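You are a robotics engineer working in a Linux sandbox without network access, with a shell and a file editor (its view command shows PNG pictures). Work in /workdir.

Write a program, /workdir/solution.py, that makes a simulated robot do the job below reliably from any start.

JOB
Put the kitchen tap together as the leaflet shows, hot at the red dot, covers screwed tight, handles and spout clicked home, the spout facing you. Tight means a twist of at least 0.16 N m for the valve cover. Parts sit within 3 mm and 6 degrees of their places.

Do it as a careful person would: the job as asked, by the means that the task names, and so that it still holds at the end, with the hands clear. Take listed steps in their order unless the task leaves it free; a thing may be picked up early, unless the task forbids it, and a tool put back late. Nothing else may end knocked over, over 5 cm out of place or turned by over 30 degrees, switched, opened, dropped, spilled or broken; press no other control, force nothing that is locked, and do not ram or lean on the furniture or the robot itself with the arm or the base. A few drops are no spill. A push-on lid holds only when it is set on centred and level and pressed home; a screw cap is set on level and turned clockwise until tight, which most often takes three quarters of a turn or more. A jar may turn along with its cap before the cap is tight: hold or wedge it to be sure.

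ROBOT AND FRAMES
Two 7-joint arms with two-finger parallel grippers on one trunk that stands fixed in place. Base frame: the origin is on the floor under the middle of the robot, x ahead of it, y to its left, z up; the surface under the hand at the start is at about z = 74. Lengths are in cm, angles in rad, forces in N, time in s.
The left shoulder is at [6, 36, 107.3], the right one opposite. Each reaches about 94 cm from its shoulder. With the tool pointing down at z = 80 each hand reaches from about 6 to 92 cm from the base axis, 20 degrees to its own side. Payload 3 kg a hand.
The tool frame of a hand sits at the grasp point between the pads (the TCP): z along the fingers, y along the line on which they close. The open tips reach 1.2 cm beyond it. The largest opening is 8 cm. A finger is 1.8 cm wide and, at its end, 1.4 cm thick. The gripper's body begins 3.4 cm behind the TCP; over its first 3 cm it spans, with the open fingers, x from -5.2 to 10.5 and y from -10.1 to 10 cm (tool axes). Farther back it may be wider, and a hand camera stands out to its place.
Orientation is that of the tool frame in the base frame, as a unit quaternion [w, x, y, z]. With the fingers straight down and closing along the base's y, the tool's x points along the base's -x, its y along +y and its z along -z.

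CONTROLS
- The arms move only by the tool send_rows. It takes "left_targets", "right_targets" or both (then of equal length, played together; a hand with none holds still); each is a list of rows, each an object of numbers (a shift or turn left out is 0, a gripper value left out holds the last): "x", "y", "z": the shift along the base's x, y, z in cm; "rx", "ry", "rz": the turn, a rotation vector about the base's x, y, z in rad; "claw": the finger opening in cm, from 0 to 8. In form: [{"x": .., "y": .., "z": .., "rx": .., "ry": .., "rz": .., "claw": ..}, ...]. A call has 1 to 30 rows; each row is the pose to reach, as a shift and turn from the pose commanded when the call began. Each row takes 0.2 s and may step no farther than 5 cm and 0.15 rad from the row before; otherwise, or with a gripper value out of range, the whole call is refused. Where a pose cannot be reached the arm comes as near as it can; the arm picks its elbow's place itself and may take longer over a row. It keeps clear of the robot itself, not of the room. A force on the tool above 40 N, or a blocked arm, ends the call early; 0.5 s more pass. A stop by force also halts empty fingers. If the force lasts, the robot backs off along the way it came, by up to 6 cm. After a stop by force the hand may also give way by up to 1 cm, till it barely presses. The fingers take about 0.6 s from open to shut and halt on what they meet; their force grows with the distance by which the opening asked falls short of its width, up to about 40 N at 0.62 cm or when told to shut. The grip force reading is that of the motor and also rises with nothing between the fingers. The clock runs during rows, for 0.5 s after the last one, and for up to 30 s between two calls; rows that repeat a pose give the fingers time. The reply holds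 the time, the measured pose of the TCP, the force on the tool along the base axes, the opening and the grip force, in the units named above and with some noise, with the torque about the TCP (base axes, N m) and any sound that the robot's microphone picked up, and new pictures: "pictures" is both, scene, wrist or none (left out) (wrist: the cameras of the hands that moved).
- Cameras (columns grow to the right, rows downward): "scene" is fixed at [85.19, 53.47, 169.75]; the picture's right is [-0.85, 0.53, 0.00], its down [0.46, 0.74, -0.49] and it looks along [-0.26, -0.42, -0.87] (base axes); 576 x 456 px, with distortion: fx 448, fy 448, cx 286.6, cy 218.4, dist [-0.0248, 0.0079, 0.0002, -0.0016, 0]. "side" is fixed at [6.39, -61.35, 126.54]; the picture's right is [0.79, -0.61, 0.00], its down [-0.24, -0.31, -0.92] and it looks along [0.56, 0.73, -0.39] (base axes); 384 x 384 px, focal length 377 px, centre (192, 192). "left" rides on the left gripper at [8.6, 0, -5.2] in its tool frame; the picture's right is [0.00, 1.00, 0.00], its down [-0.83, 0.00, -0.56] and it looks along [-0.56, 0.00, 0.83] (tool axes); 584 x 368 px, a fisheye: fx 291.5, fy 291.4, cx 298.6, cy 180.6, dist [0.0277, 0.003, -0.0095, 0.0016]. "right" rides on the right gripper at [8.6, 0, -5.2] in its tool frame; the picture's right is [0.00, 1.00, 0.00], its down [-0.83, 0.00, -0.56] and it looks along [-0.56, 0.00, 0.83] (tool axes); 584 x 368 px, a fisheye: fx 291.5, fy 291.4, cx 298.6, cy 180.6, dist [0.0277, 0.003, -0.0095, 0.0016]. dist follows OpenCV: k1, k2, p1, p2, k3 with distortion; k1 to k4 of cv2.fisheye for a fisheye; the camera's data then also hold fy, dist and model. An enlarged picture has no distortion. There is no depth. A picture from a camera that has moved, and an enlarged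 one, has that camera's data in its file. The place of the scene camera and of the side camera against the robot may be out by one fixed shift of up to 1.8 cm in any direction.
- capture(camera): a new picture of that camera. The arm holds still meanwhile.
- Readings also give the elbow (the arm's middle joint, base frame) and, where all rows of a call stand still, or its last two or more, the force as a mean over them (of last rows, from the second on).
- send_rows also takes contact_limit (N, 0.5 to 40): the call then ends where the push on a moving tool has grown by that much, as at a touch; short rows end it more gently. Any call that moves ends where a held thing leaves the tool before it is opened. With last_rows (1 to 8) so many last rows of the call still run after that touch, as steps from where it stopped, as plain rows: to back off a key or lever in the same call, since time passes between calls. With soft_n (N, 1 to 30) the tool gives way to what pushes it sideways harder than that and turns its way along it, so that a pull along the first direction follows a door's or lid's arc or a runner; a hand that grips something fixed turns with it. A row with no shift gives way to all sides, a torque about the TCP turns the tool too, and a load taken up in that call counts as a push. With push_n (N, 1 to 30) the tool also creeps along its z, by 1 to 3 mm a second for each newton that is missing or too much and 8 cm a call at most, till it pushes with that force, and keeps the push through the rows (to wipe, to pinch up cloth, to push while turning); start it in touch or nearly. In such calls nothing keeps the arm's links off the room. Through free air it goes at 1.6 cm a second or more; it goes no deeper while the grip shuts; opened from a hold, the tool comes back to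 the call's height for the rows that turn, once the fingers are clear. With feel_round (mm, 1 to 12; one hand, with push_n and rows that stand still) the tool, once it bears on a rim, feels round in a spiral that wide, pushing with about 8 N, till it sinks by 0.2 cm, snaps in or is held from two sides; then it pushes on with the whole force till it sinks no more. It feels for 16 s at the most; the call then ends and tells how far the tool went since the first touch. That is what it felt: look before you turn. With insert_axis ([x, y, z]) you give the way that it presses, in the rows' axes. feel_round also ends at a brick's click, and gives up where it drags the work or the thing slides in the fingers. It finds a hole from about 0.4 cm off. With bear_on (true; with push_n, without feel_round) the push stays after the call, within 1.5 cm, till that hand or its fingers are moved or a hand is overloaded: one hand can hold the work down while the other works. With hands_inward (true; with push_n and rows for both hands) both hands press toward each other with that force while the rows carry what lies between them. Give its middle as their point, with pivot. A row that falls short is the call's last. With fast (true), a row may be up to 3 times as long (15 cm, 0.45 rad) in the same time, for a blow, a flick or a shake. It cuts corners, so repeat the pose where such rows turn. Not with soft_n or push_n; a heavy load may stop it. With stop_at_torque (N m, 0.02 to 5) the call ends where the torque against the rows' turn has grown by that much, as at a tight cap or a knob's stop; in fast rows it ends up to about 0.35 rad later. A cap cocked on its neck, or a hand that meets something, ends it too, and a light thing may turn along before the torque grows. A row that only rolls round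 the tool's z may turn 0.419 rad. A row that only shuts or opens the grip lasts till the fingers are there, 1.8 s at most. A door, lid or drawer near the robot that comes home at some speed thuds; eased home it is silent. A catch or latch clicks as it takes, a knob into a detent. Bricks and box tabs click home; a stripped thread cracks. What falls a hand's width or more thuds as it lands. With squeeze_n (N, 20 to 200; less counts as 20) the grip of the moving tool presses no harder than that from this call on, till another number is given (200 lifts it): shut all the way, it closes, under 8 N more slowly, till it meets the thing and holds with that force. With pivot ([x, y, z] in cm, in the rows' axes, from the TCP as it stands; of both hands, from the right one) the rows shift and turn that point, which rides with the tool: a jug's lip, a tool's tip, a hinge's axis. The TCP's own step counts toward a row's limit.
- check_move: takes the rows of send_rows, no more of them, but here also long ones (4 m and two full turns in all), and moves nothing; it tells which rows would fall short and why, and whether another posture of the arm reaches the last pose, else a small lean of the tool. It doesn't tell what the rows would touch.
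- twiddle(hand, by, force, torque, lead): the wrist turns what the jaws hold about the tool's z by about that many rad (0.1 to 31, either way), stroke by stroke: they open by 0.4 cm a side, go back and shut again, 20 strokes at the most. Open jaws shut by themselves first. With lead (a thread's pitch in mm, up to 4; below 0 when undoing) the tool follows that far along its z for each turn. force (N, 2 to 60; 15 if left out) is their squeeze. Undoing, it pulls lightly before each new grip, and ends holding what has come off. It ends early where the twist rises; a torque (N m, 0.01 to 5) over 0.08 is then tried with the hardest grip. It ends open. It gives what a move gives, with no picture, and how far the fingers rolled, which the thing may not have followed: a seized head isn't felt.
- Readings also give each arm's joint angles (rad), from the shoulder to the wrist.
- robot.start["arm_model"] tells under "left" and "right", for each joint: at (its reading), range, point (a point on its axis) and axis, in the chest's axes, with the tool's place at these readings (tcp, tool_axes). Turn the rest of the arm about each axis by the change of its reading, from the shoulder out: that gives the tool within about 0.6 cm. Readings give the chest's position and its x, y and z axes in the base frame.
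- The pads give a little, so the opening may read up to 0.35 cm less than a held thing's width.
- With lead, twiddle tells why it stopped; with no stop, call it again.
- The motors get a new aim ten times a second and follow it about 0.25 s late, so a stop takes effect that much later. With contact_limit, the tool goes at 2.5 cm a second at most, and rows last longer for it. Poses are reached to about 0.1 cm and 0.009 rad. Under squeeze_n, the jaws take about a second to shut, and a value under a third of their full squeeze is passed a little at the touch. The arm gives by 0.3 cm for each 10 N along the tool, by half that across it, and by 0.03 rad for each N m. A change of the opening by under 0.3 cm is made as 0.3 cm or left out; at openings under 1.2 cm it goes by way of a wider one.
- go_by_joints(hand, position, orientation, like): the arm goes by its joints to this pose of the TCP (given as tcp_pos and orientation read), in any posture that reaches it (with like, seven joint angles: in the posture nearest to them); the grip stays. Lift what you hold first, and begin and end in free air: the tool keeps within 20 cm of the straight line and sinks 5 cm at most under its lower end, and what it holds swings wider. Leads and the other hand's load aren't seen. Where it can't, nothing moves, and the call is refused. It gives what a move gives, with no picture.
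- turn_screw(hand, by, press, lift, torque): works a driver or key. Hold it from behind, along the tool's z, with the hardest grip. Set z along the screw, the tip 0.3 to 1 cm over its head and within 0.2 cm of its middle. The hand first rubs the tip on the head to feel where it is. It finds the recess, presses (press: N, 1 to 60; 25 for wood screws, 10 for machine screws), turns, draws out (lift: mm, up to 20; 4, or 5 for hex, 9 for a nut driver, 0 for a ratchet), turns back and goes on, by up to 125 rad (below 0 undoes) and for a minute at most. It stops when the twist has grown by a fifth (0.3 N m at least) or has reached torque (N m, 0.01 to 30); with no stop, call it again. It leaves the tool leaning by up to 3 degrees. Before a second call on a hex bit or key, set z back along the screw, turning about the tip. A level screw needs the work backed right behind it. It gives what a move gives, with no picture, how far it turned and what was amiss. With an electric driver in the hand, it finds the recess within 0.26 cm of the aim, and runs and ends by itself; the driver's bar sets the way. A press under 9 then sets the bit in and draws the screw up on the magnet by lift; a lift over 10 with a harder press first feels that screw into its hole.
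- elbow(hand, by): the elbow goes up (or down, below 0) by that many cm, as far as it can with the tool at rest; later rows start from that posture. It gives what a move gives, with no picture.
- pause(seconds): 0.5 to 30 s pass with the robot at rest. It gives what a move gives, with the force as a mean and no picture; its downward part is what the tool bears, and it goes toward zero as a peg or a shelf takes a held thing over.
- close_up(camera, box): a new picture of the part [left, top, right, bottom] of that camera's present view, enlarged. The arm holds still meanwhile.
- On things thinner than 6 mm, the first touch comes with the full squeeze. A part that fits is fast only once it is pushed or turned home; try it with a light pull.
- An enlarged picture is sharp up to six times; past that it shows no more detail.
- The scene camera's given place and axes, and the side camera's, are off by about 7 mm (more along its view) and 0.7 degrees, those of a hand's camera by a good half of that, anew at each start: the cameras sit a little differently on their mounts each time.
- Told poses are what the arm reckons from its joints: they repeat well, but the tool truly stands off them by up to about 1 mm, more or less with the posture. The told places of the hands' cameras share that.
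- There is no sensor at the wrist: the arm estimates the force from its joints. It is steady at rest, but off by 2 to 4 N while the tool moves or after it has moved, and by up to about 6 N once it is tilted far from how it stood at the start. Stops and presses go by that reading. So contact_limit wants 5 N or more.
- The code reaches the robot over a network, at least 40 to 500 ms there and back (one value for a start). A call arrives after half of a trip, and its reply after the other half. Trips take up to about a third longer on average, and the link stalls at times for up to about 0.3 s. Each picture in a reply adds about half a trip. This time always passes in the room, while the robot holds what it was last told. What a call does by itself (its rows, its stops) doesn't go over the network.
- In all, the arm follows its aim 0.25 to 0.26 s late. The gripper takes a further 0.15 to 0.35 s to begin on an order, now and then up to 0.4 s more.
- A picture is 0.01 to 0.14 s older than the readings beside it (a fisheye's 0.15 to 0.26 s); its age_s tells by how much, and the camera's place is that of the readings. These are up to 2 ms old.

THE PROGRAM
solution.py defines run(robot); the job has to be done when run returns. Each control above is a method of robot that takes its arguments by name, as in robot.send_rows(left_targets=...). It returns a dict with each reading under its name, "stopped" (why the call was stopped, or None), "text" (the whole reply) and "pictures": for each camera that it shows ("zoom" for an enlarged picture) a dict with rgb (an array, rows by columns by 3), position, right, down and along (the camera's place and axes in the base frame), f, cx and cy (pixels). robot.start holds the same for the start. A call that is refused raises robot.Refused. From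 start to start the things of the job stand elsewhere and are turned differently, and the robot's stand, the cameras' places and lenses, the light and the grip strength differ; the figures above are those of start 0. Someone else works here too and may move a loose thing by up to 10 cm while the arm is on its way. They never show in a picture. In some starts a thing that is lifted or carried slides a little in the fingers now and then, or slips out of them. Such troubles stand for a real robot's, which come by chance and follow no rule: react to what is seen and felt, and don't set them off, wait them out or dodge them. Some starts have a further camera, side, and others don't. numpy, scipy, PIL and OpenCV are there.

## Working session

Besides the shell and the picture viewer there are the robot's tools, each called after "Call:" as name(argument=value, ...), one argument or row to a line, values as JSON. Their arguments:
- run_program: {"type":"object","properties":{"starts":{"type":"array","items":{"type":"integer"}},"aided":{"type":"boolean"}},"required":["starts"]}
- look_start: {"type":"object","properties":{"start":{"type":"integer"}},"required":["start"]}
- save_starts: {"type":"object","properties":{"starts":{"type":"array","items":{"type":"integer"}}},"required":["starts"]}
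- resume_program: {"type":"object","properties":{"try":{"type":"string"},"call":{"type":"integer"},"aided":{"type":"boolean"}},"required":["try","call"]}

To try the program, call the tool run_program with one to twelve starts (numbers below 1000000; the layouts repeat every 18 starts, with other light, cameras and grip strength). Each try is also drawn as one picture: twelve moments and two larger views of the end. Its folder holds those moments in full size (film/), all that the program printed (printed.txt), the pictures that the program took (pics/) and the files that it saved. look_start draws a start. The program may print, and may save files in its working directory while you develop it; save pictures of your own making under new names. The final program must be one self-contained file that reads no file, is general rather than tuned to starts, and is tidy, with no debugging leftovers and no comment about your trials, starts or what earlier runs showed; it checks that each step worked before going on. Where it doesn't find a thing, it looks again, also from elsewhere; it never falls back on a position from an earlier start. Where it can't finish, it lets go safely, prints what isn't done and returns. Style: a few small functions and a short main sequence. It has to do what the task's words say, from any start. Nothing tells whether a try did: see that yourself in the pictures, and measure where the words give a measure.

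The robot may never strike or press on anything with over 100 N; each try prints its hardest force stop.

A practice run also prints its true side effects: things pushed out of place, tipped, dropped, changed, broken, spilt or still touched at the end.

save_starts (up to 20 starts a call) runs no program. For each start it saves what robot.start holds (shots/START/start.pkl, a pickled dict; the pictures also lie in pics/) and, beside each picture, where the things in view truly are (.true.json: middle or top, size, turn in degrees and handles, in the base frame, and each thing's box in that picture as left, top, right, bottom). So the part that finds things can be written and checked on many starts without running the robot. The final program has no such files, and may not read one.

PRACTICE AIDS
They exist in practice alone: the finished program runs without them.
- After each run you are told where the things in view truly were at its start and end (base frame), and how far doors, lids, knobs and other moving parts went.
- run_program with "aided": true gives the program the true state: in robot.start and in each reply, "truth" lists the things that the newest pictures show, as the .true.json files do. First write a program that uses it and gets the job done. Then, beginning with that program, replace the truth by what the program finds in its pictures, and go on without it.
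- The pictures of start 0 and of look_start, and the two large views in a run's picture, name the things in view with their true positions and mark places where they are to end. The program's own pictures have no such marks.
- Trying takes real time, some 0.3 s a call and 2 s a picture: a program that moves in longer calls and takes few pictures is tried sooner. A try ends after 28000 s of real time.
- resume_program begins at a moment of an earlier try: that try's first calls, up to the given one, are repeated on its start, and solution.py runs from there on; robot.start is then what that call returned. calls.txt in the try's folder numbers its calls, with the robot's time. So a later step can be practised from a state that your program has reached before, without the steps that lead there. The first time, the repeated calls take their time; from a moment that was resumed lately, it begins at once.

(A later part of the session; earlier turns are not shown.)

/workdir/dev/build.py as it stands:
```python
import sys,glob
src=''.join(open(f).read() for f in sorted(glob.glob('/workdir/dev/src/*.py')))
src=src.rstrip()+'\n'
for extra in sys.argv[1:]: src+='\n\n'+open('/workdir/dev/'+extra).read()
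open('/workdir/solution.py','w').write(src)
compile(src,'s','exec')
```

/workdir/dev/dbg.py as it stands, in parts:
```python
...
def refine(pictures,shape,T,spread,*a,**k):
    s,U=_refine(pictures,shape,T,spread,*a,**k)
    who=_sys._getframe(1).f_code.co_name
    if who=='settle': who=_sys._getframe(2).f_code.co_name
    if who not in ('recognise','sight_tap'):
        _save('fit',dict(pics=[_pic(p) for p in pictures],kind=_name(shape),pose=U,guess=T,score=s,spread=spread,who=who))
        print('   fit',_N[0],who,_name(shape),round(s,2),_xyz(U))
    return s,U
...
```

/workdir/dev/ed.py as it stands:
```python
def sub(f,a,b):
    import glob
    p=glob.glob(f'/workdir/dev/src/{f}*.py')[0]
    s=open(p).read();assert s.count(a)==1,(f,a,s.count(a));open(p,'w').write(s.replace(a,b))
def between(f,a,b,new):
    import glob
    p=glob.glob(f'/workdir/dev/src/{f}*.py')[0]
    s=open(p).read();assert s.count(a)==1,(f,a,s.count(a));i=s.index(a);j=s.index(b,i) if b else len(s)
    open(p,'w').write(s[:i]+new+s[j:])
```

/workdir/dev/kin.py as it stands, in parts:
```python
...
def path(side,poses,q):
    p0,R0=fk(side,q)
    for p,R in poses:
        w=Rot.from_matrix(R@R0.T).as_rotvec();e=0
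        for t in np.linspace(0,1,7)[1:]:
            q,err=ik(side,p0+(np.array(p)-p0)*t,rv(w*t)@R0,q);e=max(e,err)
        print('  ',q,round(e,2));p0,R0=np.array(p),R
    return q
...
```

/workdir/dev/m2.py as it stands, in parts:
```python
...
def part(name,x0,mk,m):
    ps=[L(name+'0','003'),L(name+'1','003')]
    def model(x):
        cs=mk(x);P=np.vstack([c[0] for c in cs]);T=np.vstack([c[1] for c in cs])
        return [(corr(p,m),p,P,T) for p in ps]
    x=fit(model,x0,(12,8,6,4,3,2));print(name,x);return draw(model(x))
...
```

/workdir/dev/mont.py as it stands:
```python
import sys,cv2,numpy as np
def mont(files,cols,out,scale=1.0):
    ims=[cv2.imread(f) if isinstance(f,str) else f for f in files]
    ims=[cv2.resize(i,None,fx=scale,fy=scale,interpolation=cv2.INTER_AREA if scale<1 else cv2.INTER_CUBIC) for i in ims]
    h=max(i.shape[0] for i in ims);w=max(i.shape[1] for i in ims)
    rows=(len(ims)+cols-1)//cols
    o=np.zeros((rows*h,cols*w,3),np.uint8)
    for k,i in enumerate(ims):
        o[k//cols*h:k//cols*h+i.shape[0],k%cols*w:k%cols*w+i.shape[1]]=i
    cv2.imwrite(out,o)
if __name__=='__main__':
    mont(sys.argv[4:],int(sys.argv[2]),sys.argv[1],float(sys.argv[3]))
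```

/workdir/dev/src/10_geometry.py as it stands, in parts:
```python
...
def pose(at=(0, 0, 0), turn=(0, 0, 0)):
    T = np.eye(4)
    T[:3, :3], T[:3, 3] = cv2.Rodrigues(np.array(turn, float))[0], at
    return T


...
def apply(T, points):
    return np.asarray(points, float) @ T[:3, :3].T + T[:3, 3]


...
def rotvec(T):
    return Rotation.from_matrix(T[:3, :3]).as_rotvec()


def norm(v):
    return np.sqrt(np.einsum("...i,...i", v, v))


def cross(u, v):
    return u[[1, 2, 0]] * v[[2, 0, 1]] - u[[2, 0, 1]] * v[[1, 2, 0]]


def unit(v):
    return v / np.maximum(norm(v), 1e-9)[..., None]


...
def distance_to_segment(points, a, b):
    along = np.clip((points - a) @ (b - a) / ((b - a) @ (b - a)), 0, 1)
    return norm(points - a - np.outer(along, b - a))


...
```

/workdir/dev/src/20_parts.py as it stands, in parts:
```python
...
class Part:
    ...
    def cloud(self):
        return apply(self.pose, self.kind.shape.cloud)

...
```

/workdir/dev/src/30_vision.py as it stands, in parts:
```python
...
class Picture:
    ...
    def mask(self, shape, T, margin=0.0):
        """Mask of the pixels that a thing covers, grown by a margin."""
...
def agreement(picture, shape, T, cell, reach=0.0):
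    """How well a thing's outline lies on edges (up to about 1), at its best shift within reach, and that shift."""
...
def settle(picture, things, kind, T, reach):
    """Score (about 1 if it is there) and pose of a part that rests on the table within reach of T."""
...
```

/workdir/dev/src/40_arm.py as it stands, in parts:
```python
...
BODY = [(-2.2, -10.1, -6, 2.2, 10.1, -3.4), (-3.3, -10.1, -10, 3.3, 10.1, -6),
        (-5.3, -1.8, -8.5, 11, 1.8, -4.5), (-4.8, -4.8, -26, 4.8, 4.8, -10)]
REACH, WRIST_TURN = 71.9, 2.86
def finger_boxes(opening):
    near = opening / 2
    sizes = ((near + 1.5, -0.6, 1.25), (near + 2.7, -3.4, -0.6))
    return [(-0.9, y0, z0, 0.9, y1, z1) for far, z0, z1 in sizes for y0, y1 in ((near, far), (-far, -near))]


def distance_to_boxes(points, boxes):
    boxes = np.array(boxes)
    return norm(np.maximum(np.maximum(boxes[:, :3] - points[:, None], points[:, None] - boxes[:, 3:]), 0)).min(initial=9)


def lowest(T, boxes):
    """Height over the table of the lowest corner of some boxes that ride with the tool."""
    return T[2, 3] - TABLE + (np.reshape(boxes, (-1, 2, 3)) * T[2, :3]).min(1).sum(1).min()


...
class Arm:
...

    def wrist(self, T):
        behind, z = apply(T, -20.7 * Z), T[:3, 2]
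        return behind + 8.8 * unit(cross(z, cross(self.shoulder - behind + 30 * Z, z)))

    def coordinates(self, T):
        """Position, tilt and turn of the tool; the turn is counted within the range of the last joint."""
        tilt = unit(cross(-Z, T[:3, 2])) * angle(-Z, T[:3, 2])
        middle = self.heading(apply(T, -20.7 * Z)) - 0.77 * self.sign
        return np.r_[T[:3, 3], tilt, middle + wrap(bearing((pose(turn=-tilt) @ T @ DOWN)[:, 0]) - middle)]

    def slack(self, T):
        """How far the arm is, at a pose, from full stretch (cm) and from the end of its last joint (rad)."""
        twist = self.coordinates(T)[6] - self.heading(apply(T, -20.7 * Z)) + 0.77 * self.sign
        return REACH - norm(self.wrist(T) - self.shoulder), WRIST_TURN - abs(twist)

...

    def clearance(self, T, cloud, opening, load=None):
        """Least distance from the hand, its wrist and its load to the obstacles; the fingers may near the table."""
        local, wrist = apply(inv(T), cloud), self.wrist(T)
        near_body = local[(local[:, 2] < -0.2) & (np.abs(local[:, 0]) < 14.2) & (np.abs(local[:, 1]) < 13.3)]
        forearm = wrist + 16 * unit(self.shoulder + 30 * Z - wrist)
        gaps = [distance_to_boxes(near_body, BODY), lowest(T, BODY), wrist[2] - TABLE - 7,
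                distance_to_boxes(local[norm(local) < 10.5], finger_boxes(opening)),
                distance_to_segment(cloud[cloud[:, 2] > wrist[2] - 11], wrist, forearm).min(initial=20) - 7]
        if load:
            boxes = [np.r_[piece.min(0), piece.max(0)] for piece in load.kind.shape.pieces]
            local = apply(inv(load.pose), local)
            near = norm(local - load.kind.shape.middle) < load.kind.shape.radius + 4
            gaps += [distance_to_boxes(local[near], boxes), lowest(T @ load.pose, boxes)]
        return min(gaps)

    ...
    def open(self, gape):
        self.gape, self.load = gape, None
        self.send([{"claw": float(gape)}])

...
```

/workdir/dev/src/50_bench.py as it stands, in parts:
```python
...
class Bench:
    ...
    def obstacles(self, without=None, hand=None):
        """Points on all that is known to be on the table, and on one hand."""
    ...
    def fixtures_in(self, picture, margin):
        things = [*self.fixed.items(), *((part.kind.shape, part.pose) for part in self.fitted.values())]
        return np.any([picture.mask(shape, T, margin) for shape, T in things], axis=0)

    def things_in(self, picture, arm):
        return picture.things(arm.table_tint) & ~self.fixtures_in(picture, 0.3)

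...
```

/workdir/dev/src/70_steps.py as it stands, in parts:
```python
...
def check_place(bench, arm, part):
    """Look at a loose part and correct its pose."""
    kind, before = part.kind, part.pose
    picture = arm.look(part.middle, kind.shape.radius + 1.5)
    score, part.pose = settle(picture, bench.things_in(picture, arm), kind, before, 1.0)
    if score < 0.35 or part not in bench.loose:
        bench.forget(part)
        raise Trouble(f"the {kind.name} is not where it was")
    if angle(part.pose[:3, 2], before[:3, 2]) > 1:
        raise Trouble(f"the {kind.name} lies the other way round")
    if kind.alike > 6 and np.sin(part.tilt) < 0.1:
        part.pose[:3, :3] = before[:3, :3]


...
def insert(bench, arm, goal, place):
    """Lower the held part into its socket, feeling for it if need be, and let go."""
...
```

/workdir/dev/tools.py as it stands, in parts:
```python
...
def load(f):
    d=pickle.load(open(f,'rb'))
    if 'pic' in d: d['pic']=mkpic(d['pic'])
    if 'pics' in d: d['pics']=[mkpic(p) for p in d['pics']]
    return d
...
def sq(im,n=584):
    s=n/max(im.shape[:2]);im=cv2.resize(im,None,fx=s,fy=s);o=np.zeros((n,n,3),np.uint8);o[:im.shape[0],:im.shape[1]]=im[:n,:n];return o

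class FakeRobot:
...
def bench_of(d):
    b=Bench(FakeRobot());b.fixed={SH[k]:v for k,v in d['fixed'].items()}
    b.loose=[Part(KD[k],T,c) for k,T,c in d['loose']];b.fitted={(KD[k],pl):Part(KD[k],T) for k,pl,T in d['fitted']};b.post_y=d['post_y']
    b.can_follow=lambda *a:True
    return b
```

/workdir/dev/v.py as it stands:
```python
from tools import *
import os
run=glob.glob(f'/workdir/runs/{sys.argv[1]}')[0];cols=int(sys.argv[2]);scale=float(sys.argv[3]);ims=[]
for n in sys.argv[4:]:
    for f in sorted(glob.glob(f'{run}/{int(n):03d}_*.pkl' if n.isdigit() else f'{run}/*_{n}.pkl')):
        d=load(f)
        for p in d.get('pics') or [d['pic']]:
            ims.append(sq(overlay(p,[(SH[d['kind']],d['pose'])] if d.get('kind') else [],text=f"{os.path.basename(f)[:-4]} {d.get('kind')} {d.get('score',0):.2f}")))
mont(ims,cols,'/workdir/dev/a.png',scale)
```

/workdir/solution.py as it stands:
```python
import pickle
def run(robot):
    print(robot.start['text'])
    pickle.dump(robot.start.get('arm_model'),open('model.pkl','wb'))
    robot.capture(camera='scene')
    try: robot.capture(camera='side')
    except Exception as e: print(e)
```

```bash
cd /workdir/dev; python3 build.py dbg.py; ls ../runs/022_start25/pics ../runs/022_start25/film; python3 - <<'E'
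import cv2,glob,sys
sys.path.insert(0,'.')
from mont import mont
fs=sorted(glob.glob('/workdir/runs/022_start25/pics/*s[ci]*.png'))[-2:]+sorted(glob.glob('/workdir/runs/022_start25/film/*'))[-2:]
from tools import sq
mont([sq(cv2.imread(f),800) for f in fs],2,'a.png',.9)
E
```

```text
../runs/022_start25/film:
00_0s.png
01_29s.png
02_59s.png
03_89s.png
04_114s.png
05_145s.png
06_187s.png
07_234s.png
08_376s.png
09_494s.png
10_611s.png
11_683s.png

../runs/022_start25/pics:
324_scene.json
324_scene.png
325_side.json
325_side.png
```

View /workdir/dev/a.png

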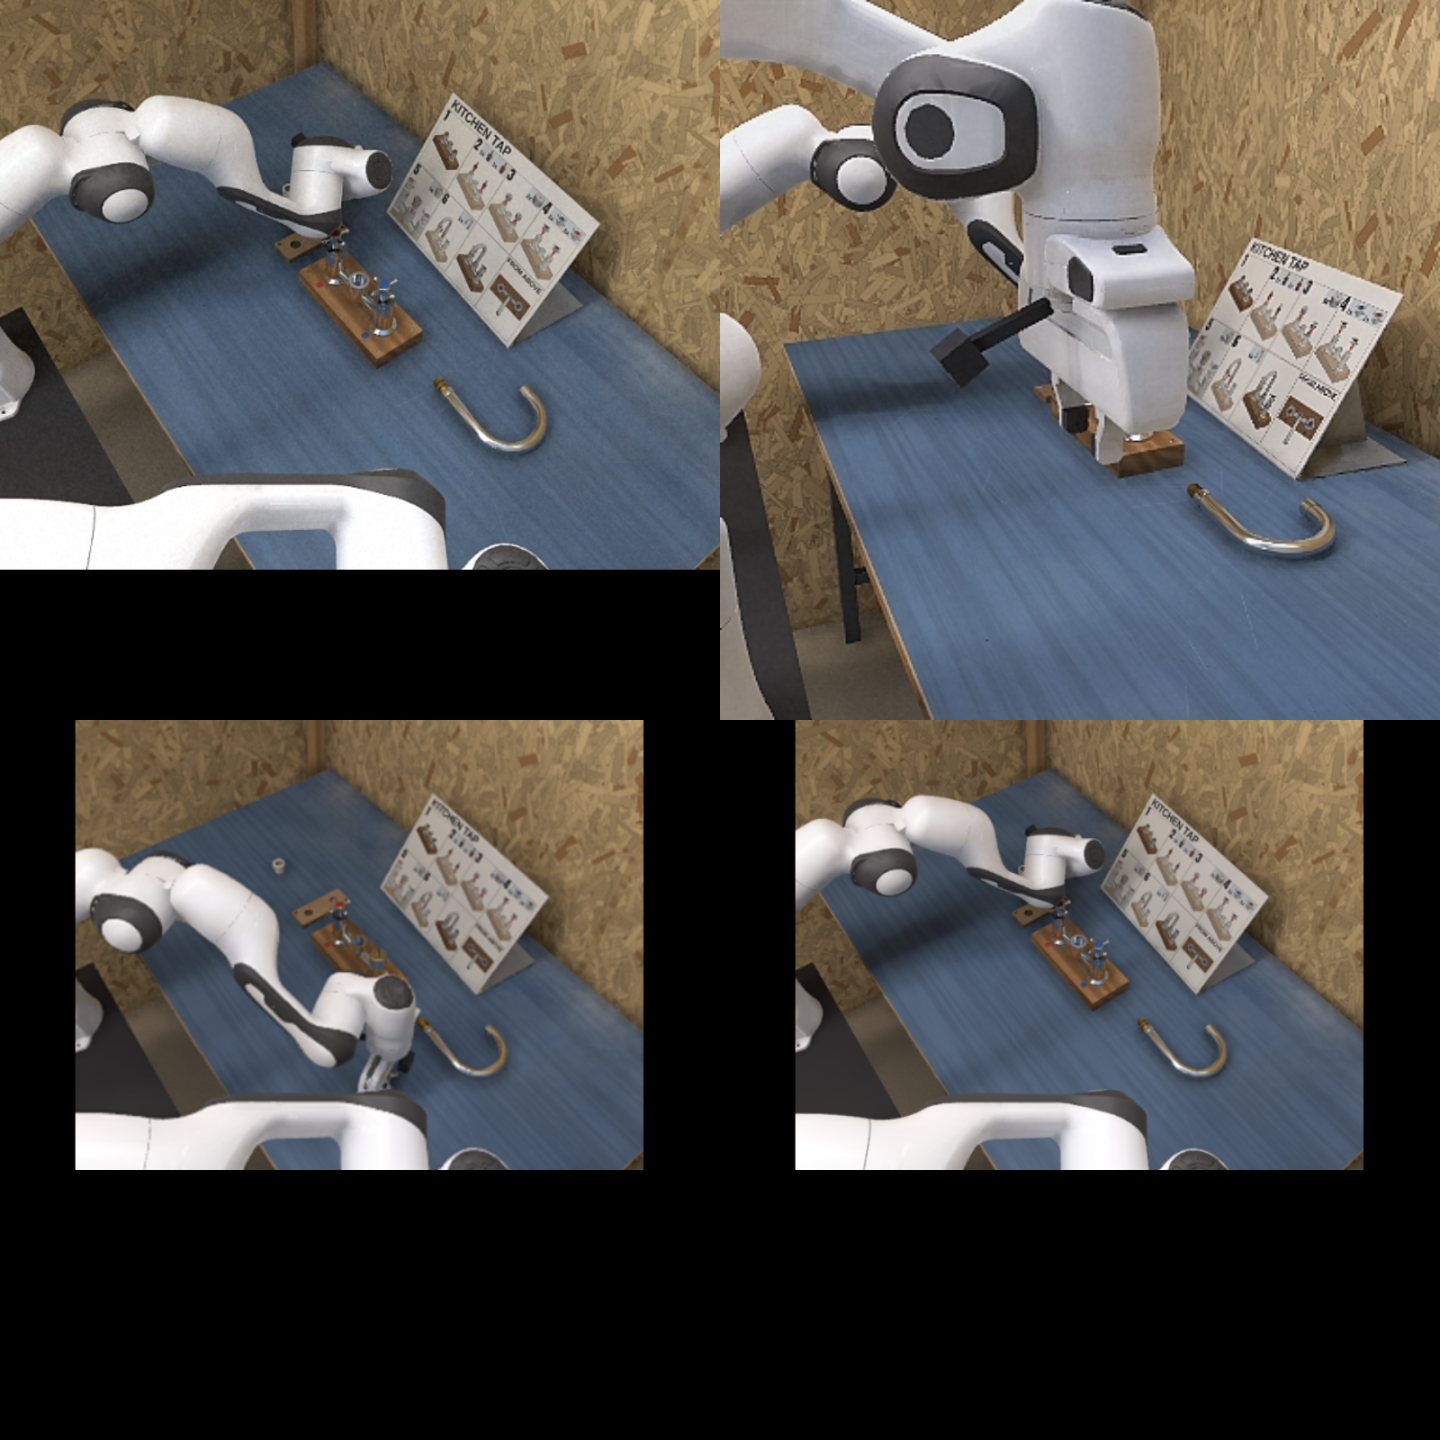

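```bash
cd /workdir/dev; python3 - <<'E'
from ed import *
between('40','    def wrist(','    def coordinates(','''    def wrist(self, T):
        """The middle of the wrist, and the direction in which the forearm bulges there."""
        behind, z = apply(T, -20.7 * Z), T[:3, 2]
        bulge = unit(cross(self.shoulder - behind + 30 * Z, z))
        return behind + 8.8 * cross(z, bulge), bulge

''')
sub('40','norm(self.wrist(T) - self.shoulder)','norm(self.wrist(T)[0] - self.shoulder)')
between('40','    def clearance(','        if load:','''    def clearance(self, T, cloud, opening, load=None):
        """Least distance from the hand, the forearm and the load to the obstacles; the fingers may near the table."""
        local, (wrist, bulge) = apply(inv(T), cloud), self.wrist(T)
        near_body = local[(local[:, 2] < -0.2) & (np.abs(local[:, 0]) < 14.2) & (np.abs(local[:, 1]) < 13.3)]
        gaps = [distance_to_boxes(near_body, BODY), lowest(T, BODY),
                distance_to_boxes(local[norm(local) < 10.5], finger_boxes(opening))]
        forearm = wrist + 20 * unit(self.shoulder + 30 * Z - wrist)
        for end in (wrist, wrist + 8.5 * bulge):
            high = cloud[cloud[:, 2] > end[2] - 11]
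            gaps += [end[2] - TABLE - 7, distance_to_segment(high, end, forearm).min(initial=20) - 7]
''')
sub('40','(-4.8, -4.8, -26, 4.8, 4.8, -10)','(-4.8, -4.8, -29, 4.8, 4.8, -10)')
sub('70','''    score, part.pose = settle(picture, bench.things_in(picture, arm), kind, before, 1.0)
''','''    against_fixtures = picture.mask(kind.shape, before) & bench.fixtures_in(picture, 0.3)
    score, part.pose = settle(picture, bench.things_in(picture, arm) | against_fixtures, kind, before, 1.0)
''')
E
python3 - <<'E'
import os;os.chdir('/workdir/dev')
from tools import *
m=pickle.load(open('/workdir/shots/0/start.pkl','rb'))['arm_model']['left']
q=[0.216, 1.04, -0.084, 1.196, -0.763, 1.314, -0.883];T=pose((0,0,107.31))
for i in range(7):
    p,a=np.array(m['point'][i]),np.array(m['axis'][i])
    if i in(3,5): print(i,apply(T,p),T[:3,:3]@a)
    T=T@pose(p)@pose(turn=a*(q[i]-m['at'][i]))@pose(-p)
print(apply(T,m['tcp']))
arm=Arm(FakeRobot(),'left');P=pose([77.07, 37.93, 81.44],Rotation.from_quat([0.589, 0.694, 0.276,-0.309]).as_rotvec())
w,b=arm.wrist(P);print(w,b,w+8.5*b)
d=pickle.load(open(sorted(glob.glob('/workdir/runs/021_start25/*_plan.pkl'))[-3],'rb'));B=bench_of(d);print(arm.clearance(P,B.obstacles(),4.7))
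E
grep -n -A8 "PLAN #369" ../runs/021_start25/log.txt | cut -c1-120
```

```text
3 [ 36.838  29.948 116.211] [0.172 0.982 0.072]
5 [71.844 25.076 99.093] [0.537 0.598 0.595]
[77.077 37.968 81.42 ]
[71.531 24.646 98.726] [-0.476 -0.617 -0.627] [67.487 19.401 93.399]
-2.8701807083521382
180:PLAN #369 spout  [ 71.1 -12.4  75.2  90. ] ('right', 2.2, array([ 70.4, -24.8,  75.6,   0.7,  -0. ,  -1.6]), array([
181-   fit 114 check_place spout 0.53 [ 70.97 -12.62  75.25  90.   177.33]
182-   fit 115 check_place spout 0.49 [ 71.02 -12.62  75.25  90.   177.26]
183-   fit 116 sight_spout spout 0.38 [69.69  8.11 87.36  5.38  1.42]
184-   fit 117 sight_spout SPIGOT 0.2 [69.65  8.23 87.37  5.38  1.42]
185-Trying again: the spout does not sit well in the jaws.
186-  push 6 left -0.16 off [-0.04 -0.05] F [-0.9, 1.3, -2.9] False
187-   recognise 118 0.86 spout  [ 42.68 -29.59  75.25  90.   -26.57] cpu 0.9
188-PLAN #397 spout  [ 42.7 -29.6  75.2  90. ] ('right', 2.2, array([ 48.2, -18.5,  75.6,  -0.6,   0.3,   1.1]), array([
```

```bash
cd /workdir/dev; python3 v.py '021_start25' 4 0.75 116 117; grep -h "SPIGOT" ../runs/0{19,20,21}_*/log.txt | awk '{printf "%s ", $5}'; echo; grep -h "sight_spout spout" ../runs/0{19,20,21}_*/log.txt | awk '{printf "%s ", $5}'
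```

```text
0.67 0.62 0.66 0.6 0.6 0.66 0.67 0.63 0.67 0.61 0.6 0.58 0.68 0.67 0.64 0.67 0.65 0.57 0.2 0.63 0.65 0.58 0.64 
0.6 0.58 0.55 0.63 0.61 0.58 0.57 0.61 0.59 0.63 0.55 0.6 0.58 0.6 0.63 0.54 0.61 0.59 0.38 0.61 0.63 0.61 0.54 
```

View /workdir/dev/a.png

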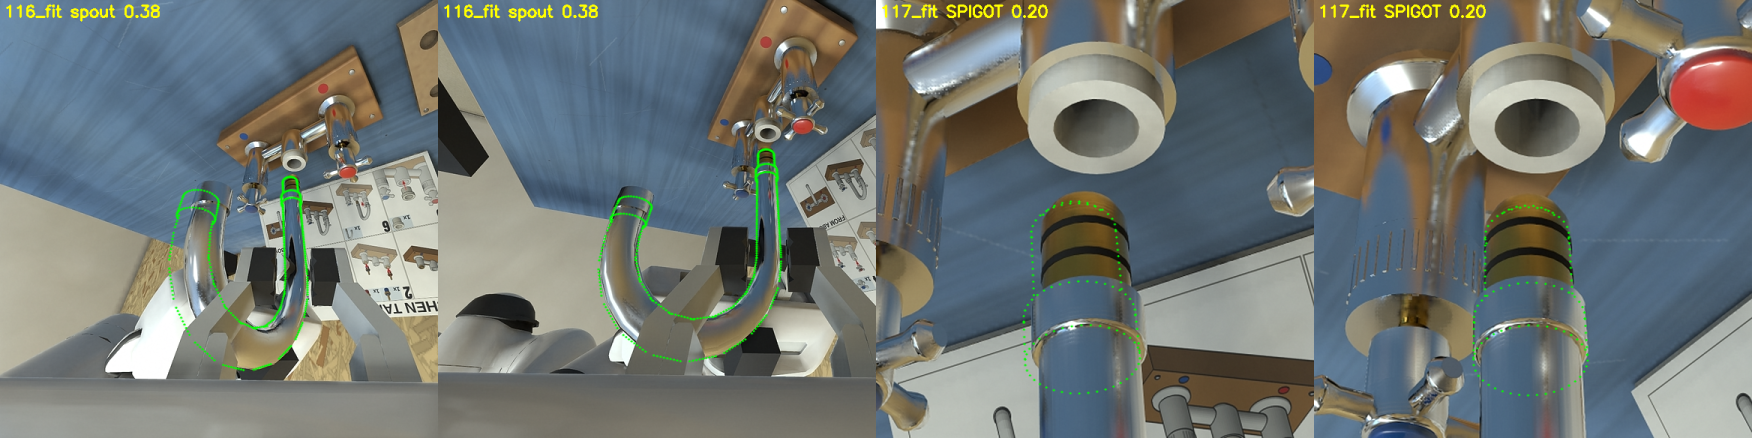

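```bash
cd /workdir/dev; cat > t13.py <<'E'
from tools import *
import time
for f in sorted(glob.glob('/workdir/runs/02[01]*/*_fit.pkl')):
    d=pickle.load(open(f,'rb'))
    if d['who']!='sight_spout' or d['kind']!='spout': continue
    d=load(f);n=int(f[-11:-8]);close=load(f[:-11]+f'{n+1:03d}_fit.pkl')['pics'];wide=d['pics'];G=d['guess'];t=time.time()
    guesses=[G@pose(12.4*Z)@pose(s*Z,a*X)@pose(-12.4*Z) for a in np.arange(-.4,.41,.04) for s in (-.6,0,.6)]
    guesses.sort(key=lambda T:-sum(agreement(p,SPOUT.shape,T,.2,.4)[0] for p in wide))
    R=[refine(wide,SPOUT.shape,T,(.3,.3,.3,.05,.05,.05),reaches=(.4,.25,.12,.08)) for T in guesses[:4]]
    s,T=max(R,key=lambda r:r[0]);s2,U=refine(close,SPIGOT,T,(.1,.1,.1,0,0,0))
    print(f[14:25],round(d['score'],2),np.round([r[0] for r in R],2),round(s2,2),(U[:3,3]-G[:3,3]).round(2),np.degrees(rotvec(U@inv(G))).round(1),round(time.time()-t,1))
E
python3 t13.py
```

```text
020_start0/ 0.61 [0.61 0.61 0.37 0.41] 0.63 [0.08 0.4  0.12] [ 1.1 -0.1  0.3] 0.9
020_start14 0.59 [0.59 0.59 0.6  0.59] 0.67 [-0.13 -0.02 -0.05] [-1.3  0.6  0. ] 1.1
020_start5/ 0.63 [0.63 0.63 0.52 0.63] 0.61 [-0.13  0.54  0.18] [1.  0.4 0.8] 1.4
020_start8/ 0.55 [0.55 0.55 0.54 0.55] 0.61 [-0.25  0.14  0.38] [-1.3  0.5  0.4] 1.4
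021_start18 0.6 [0.6  0.54 0.59 0.6 ] 0.59 [ 0.28 -0.09 -0.14] [-0.4 -0.7 -1.1] 1.2
021_start19 0.58 [0.57 0.58 0.57 0.58] 0.67 [0.05 0.38 0.18] [0.9 0.3 0.8] 1.1
021_start20 0.6 [0.6  0.49 0.56 0.61] 0.66 [0.01 0.02 0.39] [-1.  -0.5  0.2] 0.9
021_start21 0.63 [0.63 0.63 0.64 0.64] 0.64 [0.17 0.38 0.29] [ 1.2 -0.1  1. ] 1.5
021_start22 0.54 [0.54 0.55 0.55 0.42] 0.67 [0.05 0.19 0.08] [1.1 0.6 0.4] 1.1
021_start23 0.61 [0.61 0.61 0.61 0.61] 0.66 [-0.01  0.43  0.23] [ 0.8 -0.1  0.5] 1.1
021_start24 0.59 [0.6  0.59 0.6  0.44] 0.58 [-0.1   1.01  0.15] [3.3 0.2 0.3] 1.1
021_start25 0.38 [0.4  0.45 0.36 0.44] 0.67 [-0.01  1.19 -0.23] [3.4 0.2 1.1] 1.1
021_start25 0.61 [0.61 0.61 0.6  0.54] 0.63 [-0.02  1.31 -0.38] [ 4.8 -0.4 -2. ] 1.1
021_start26 0.63 [0.63 0.63 0.63 0.41] 0.65 [0.19 0.2  0.21] [ 0.8 -0.8 -0.3] 1.1
021_start31 0.61 [0.62 0.61 0.6  0.38] 0.59 [-0.05 -0.14  0.18] [-1.5 -0.   0.5] 1.1
021_start35 0.54 [0.36 0.32 0.42 0.4 ] 0.67 [0.03 0.83 0.31] [2.2 0.7 1.5] 1.1
```

```bash
cd /workdir/dev; python3 - <<'E'
s=open('t13.py').read()
s=s.replace("R=[refine(wide,SPOUT.shape,T,(.3,.3,.3,.05,.05,.05),reaches=(.4,.25,.12,.08)) for T in guesses[:4]]","R=[refine(wide,SPOUT.shape,T,(.3,.3,.3,.05,.05,.05),reaches=(r,.4,.25,.25,.12,.08)) for T in guesses[:4] for r in (.8,.4)]")
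open('t13.py','w').write(s)
E
python3 t13.py | cut -c1-130
```

```text
020_start0/ 0.61 [0.61 0.61 0.61 0.61 0.62 0.45 0.61 0.43] 0.62 [0.08 0.39 0.12] [ 1.  -0.1  0.4] 1.8
020_start14 0.59 [0.59 0.59 0.59 0.59 0.59 0.59 0.59 0.59] 0.67 [-0.14 -0.02 -0.05] [-1.2  0.6  0. ] 1.7
020_start5/ 0.63 [0.63 0.63 0.63 0.63 0.63 0.63 0.63 0.63] 0.61 [-0.13  0.53  0.18] [1.  0.4 0.8] 1.7
020_start8/ 0.55 [0.55 0.55 0.55 0.55 0.55 0.55 0.55 0.55] 0.61 [-0.25  0.14  0.38] [-1.3  0.5  0.4] 1.7
021_start18 0.6 [0.6  0.6  0.6  0.6  0.6  0.6  0.59 0.6 ] 0.58 [ 0.28 -0.08 -0.13] [-0.4 -0.6 -1.1] 2.0
021_start19 0.58 [0.57 0.57 0.58 0.58 0.58 0.57 0.58 0.58] 0.67 [0.05 0.38 0.18] [0.9 0.3 0.8] 1.9
021_start20 0.6 [0.6  0.6  0.6  0.61 0.6  0.6  0.6  0.6 ] 0.66 [0.02 0.02 0.39] [-1.  -0.5  0.2] 1.8
021_start21 0.63 [0.64 0.63 0.64 0.63 0.63 0.63 0.63 0.64] 0.64 [0.18 0.37 0.29] [ 1.2 -0.3  0.9] 1.4
021_start22 0.54 [0.54 0.54 0.55 0.55 0.54 0.54 0.55 0.56] 0.65 [0.04 0.2  0.08] [1.1 0.6 0.5] 1.4
021_start23 0.61 [0.61 0.6  0.61 0.61 0.61 0.61 0.61 0.61] 0.65 [-0.01  0.44  0.24] [ 0.8 -0.1  0.4] 1.3
021_start24 0.59 [0.6  0.6  0.59 0.59 0.6  0.6  0.6  0.59] 0.57 [-0.1   1.01  0.16] [3.3 0.2 0.3] 1.4
021_start25 0.38 [0.57 0.47 0.64 0.47 0.46 0.45 0.45 0.45] 0.65 [-0.    1.23 -0.23] [ 4.  -0.7 -5.2] 1.4
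021_start25 0.61 [0.61 0.61 0.61 0.61 0.61 0.61 0.61 0.59] 0.63 [-0.02  1.31 -0.38] [ 4.8 -0.4 -2. ] 1.3
021_start26 0.63 [0.63 0.63 0.63 0.63 0.63 0.63 0.41 0.41] 0.66 [0.19 0.2  0.21] [ 0.8 -0.8 -0.3] 1.3
021_start31 0.61 [0.62 0.61 0.61 0.61 0.61 0.61 0.4  0.4 ] 0.59 [-0.05 -0.14  0.18] [-1.4  0.   0.5] 1.3
021_start35 0.54 [0.51 0.45 0.33 0.36 0.47 0.45 0.54 0.5 ] 0.65 [0.03 0.85 0.28] [ 2.8  0.4 -7.5] 1.3
```

```bash
cd /workdir/dev; ls; wc -l src/*.py; ls ../runs | tail -20
```

```text
a.png
b.png
build.py
c.png
cal0.npy
cal0b.npy
dbg.py
e1.py
ed.py
fit0.py
handle.png
kin.py
lg.py
lib0.py
m1.py
m2.py
m3.py
m4.py
m5.py
m_drop.py
m_fall.py
m_settle.py
m_survey.py
mont.py
ok.py
pk.py
src
src_bak_018
t1.py
t10.py
t11.py
t12.py
t13.py
t2.py
t3.py
t4.py
t5.py
t6.py
t7.py
t8.py
t9.py
tools.py
v.py
valve.png
  191 src/10_geometry.py
  123 src/20_parts.py
  237 src/30_vision.py
  162 src/40_arm.py
  237 src/50_bench.py
  198 src/60_plan.py
  357 src/70_steps.py
 1505 total
019_start16
019_start17
019_start9
020_start0
020_start14
020_start5
020_start8
021_start18
021_start19
021_start20
021_start21
021_start22
021_start23
021_start24
021_start25
021_start26
021_start31
021_start32
021_start35
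022_start25
```

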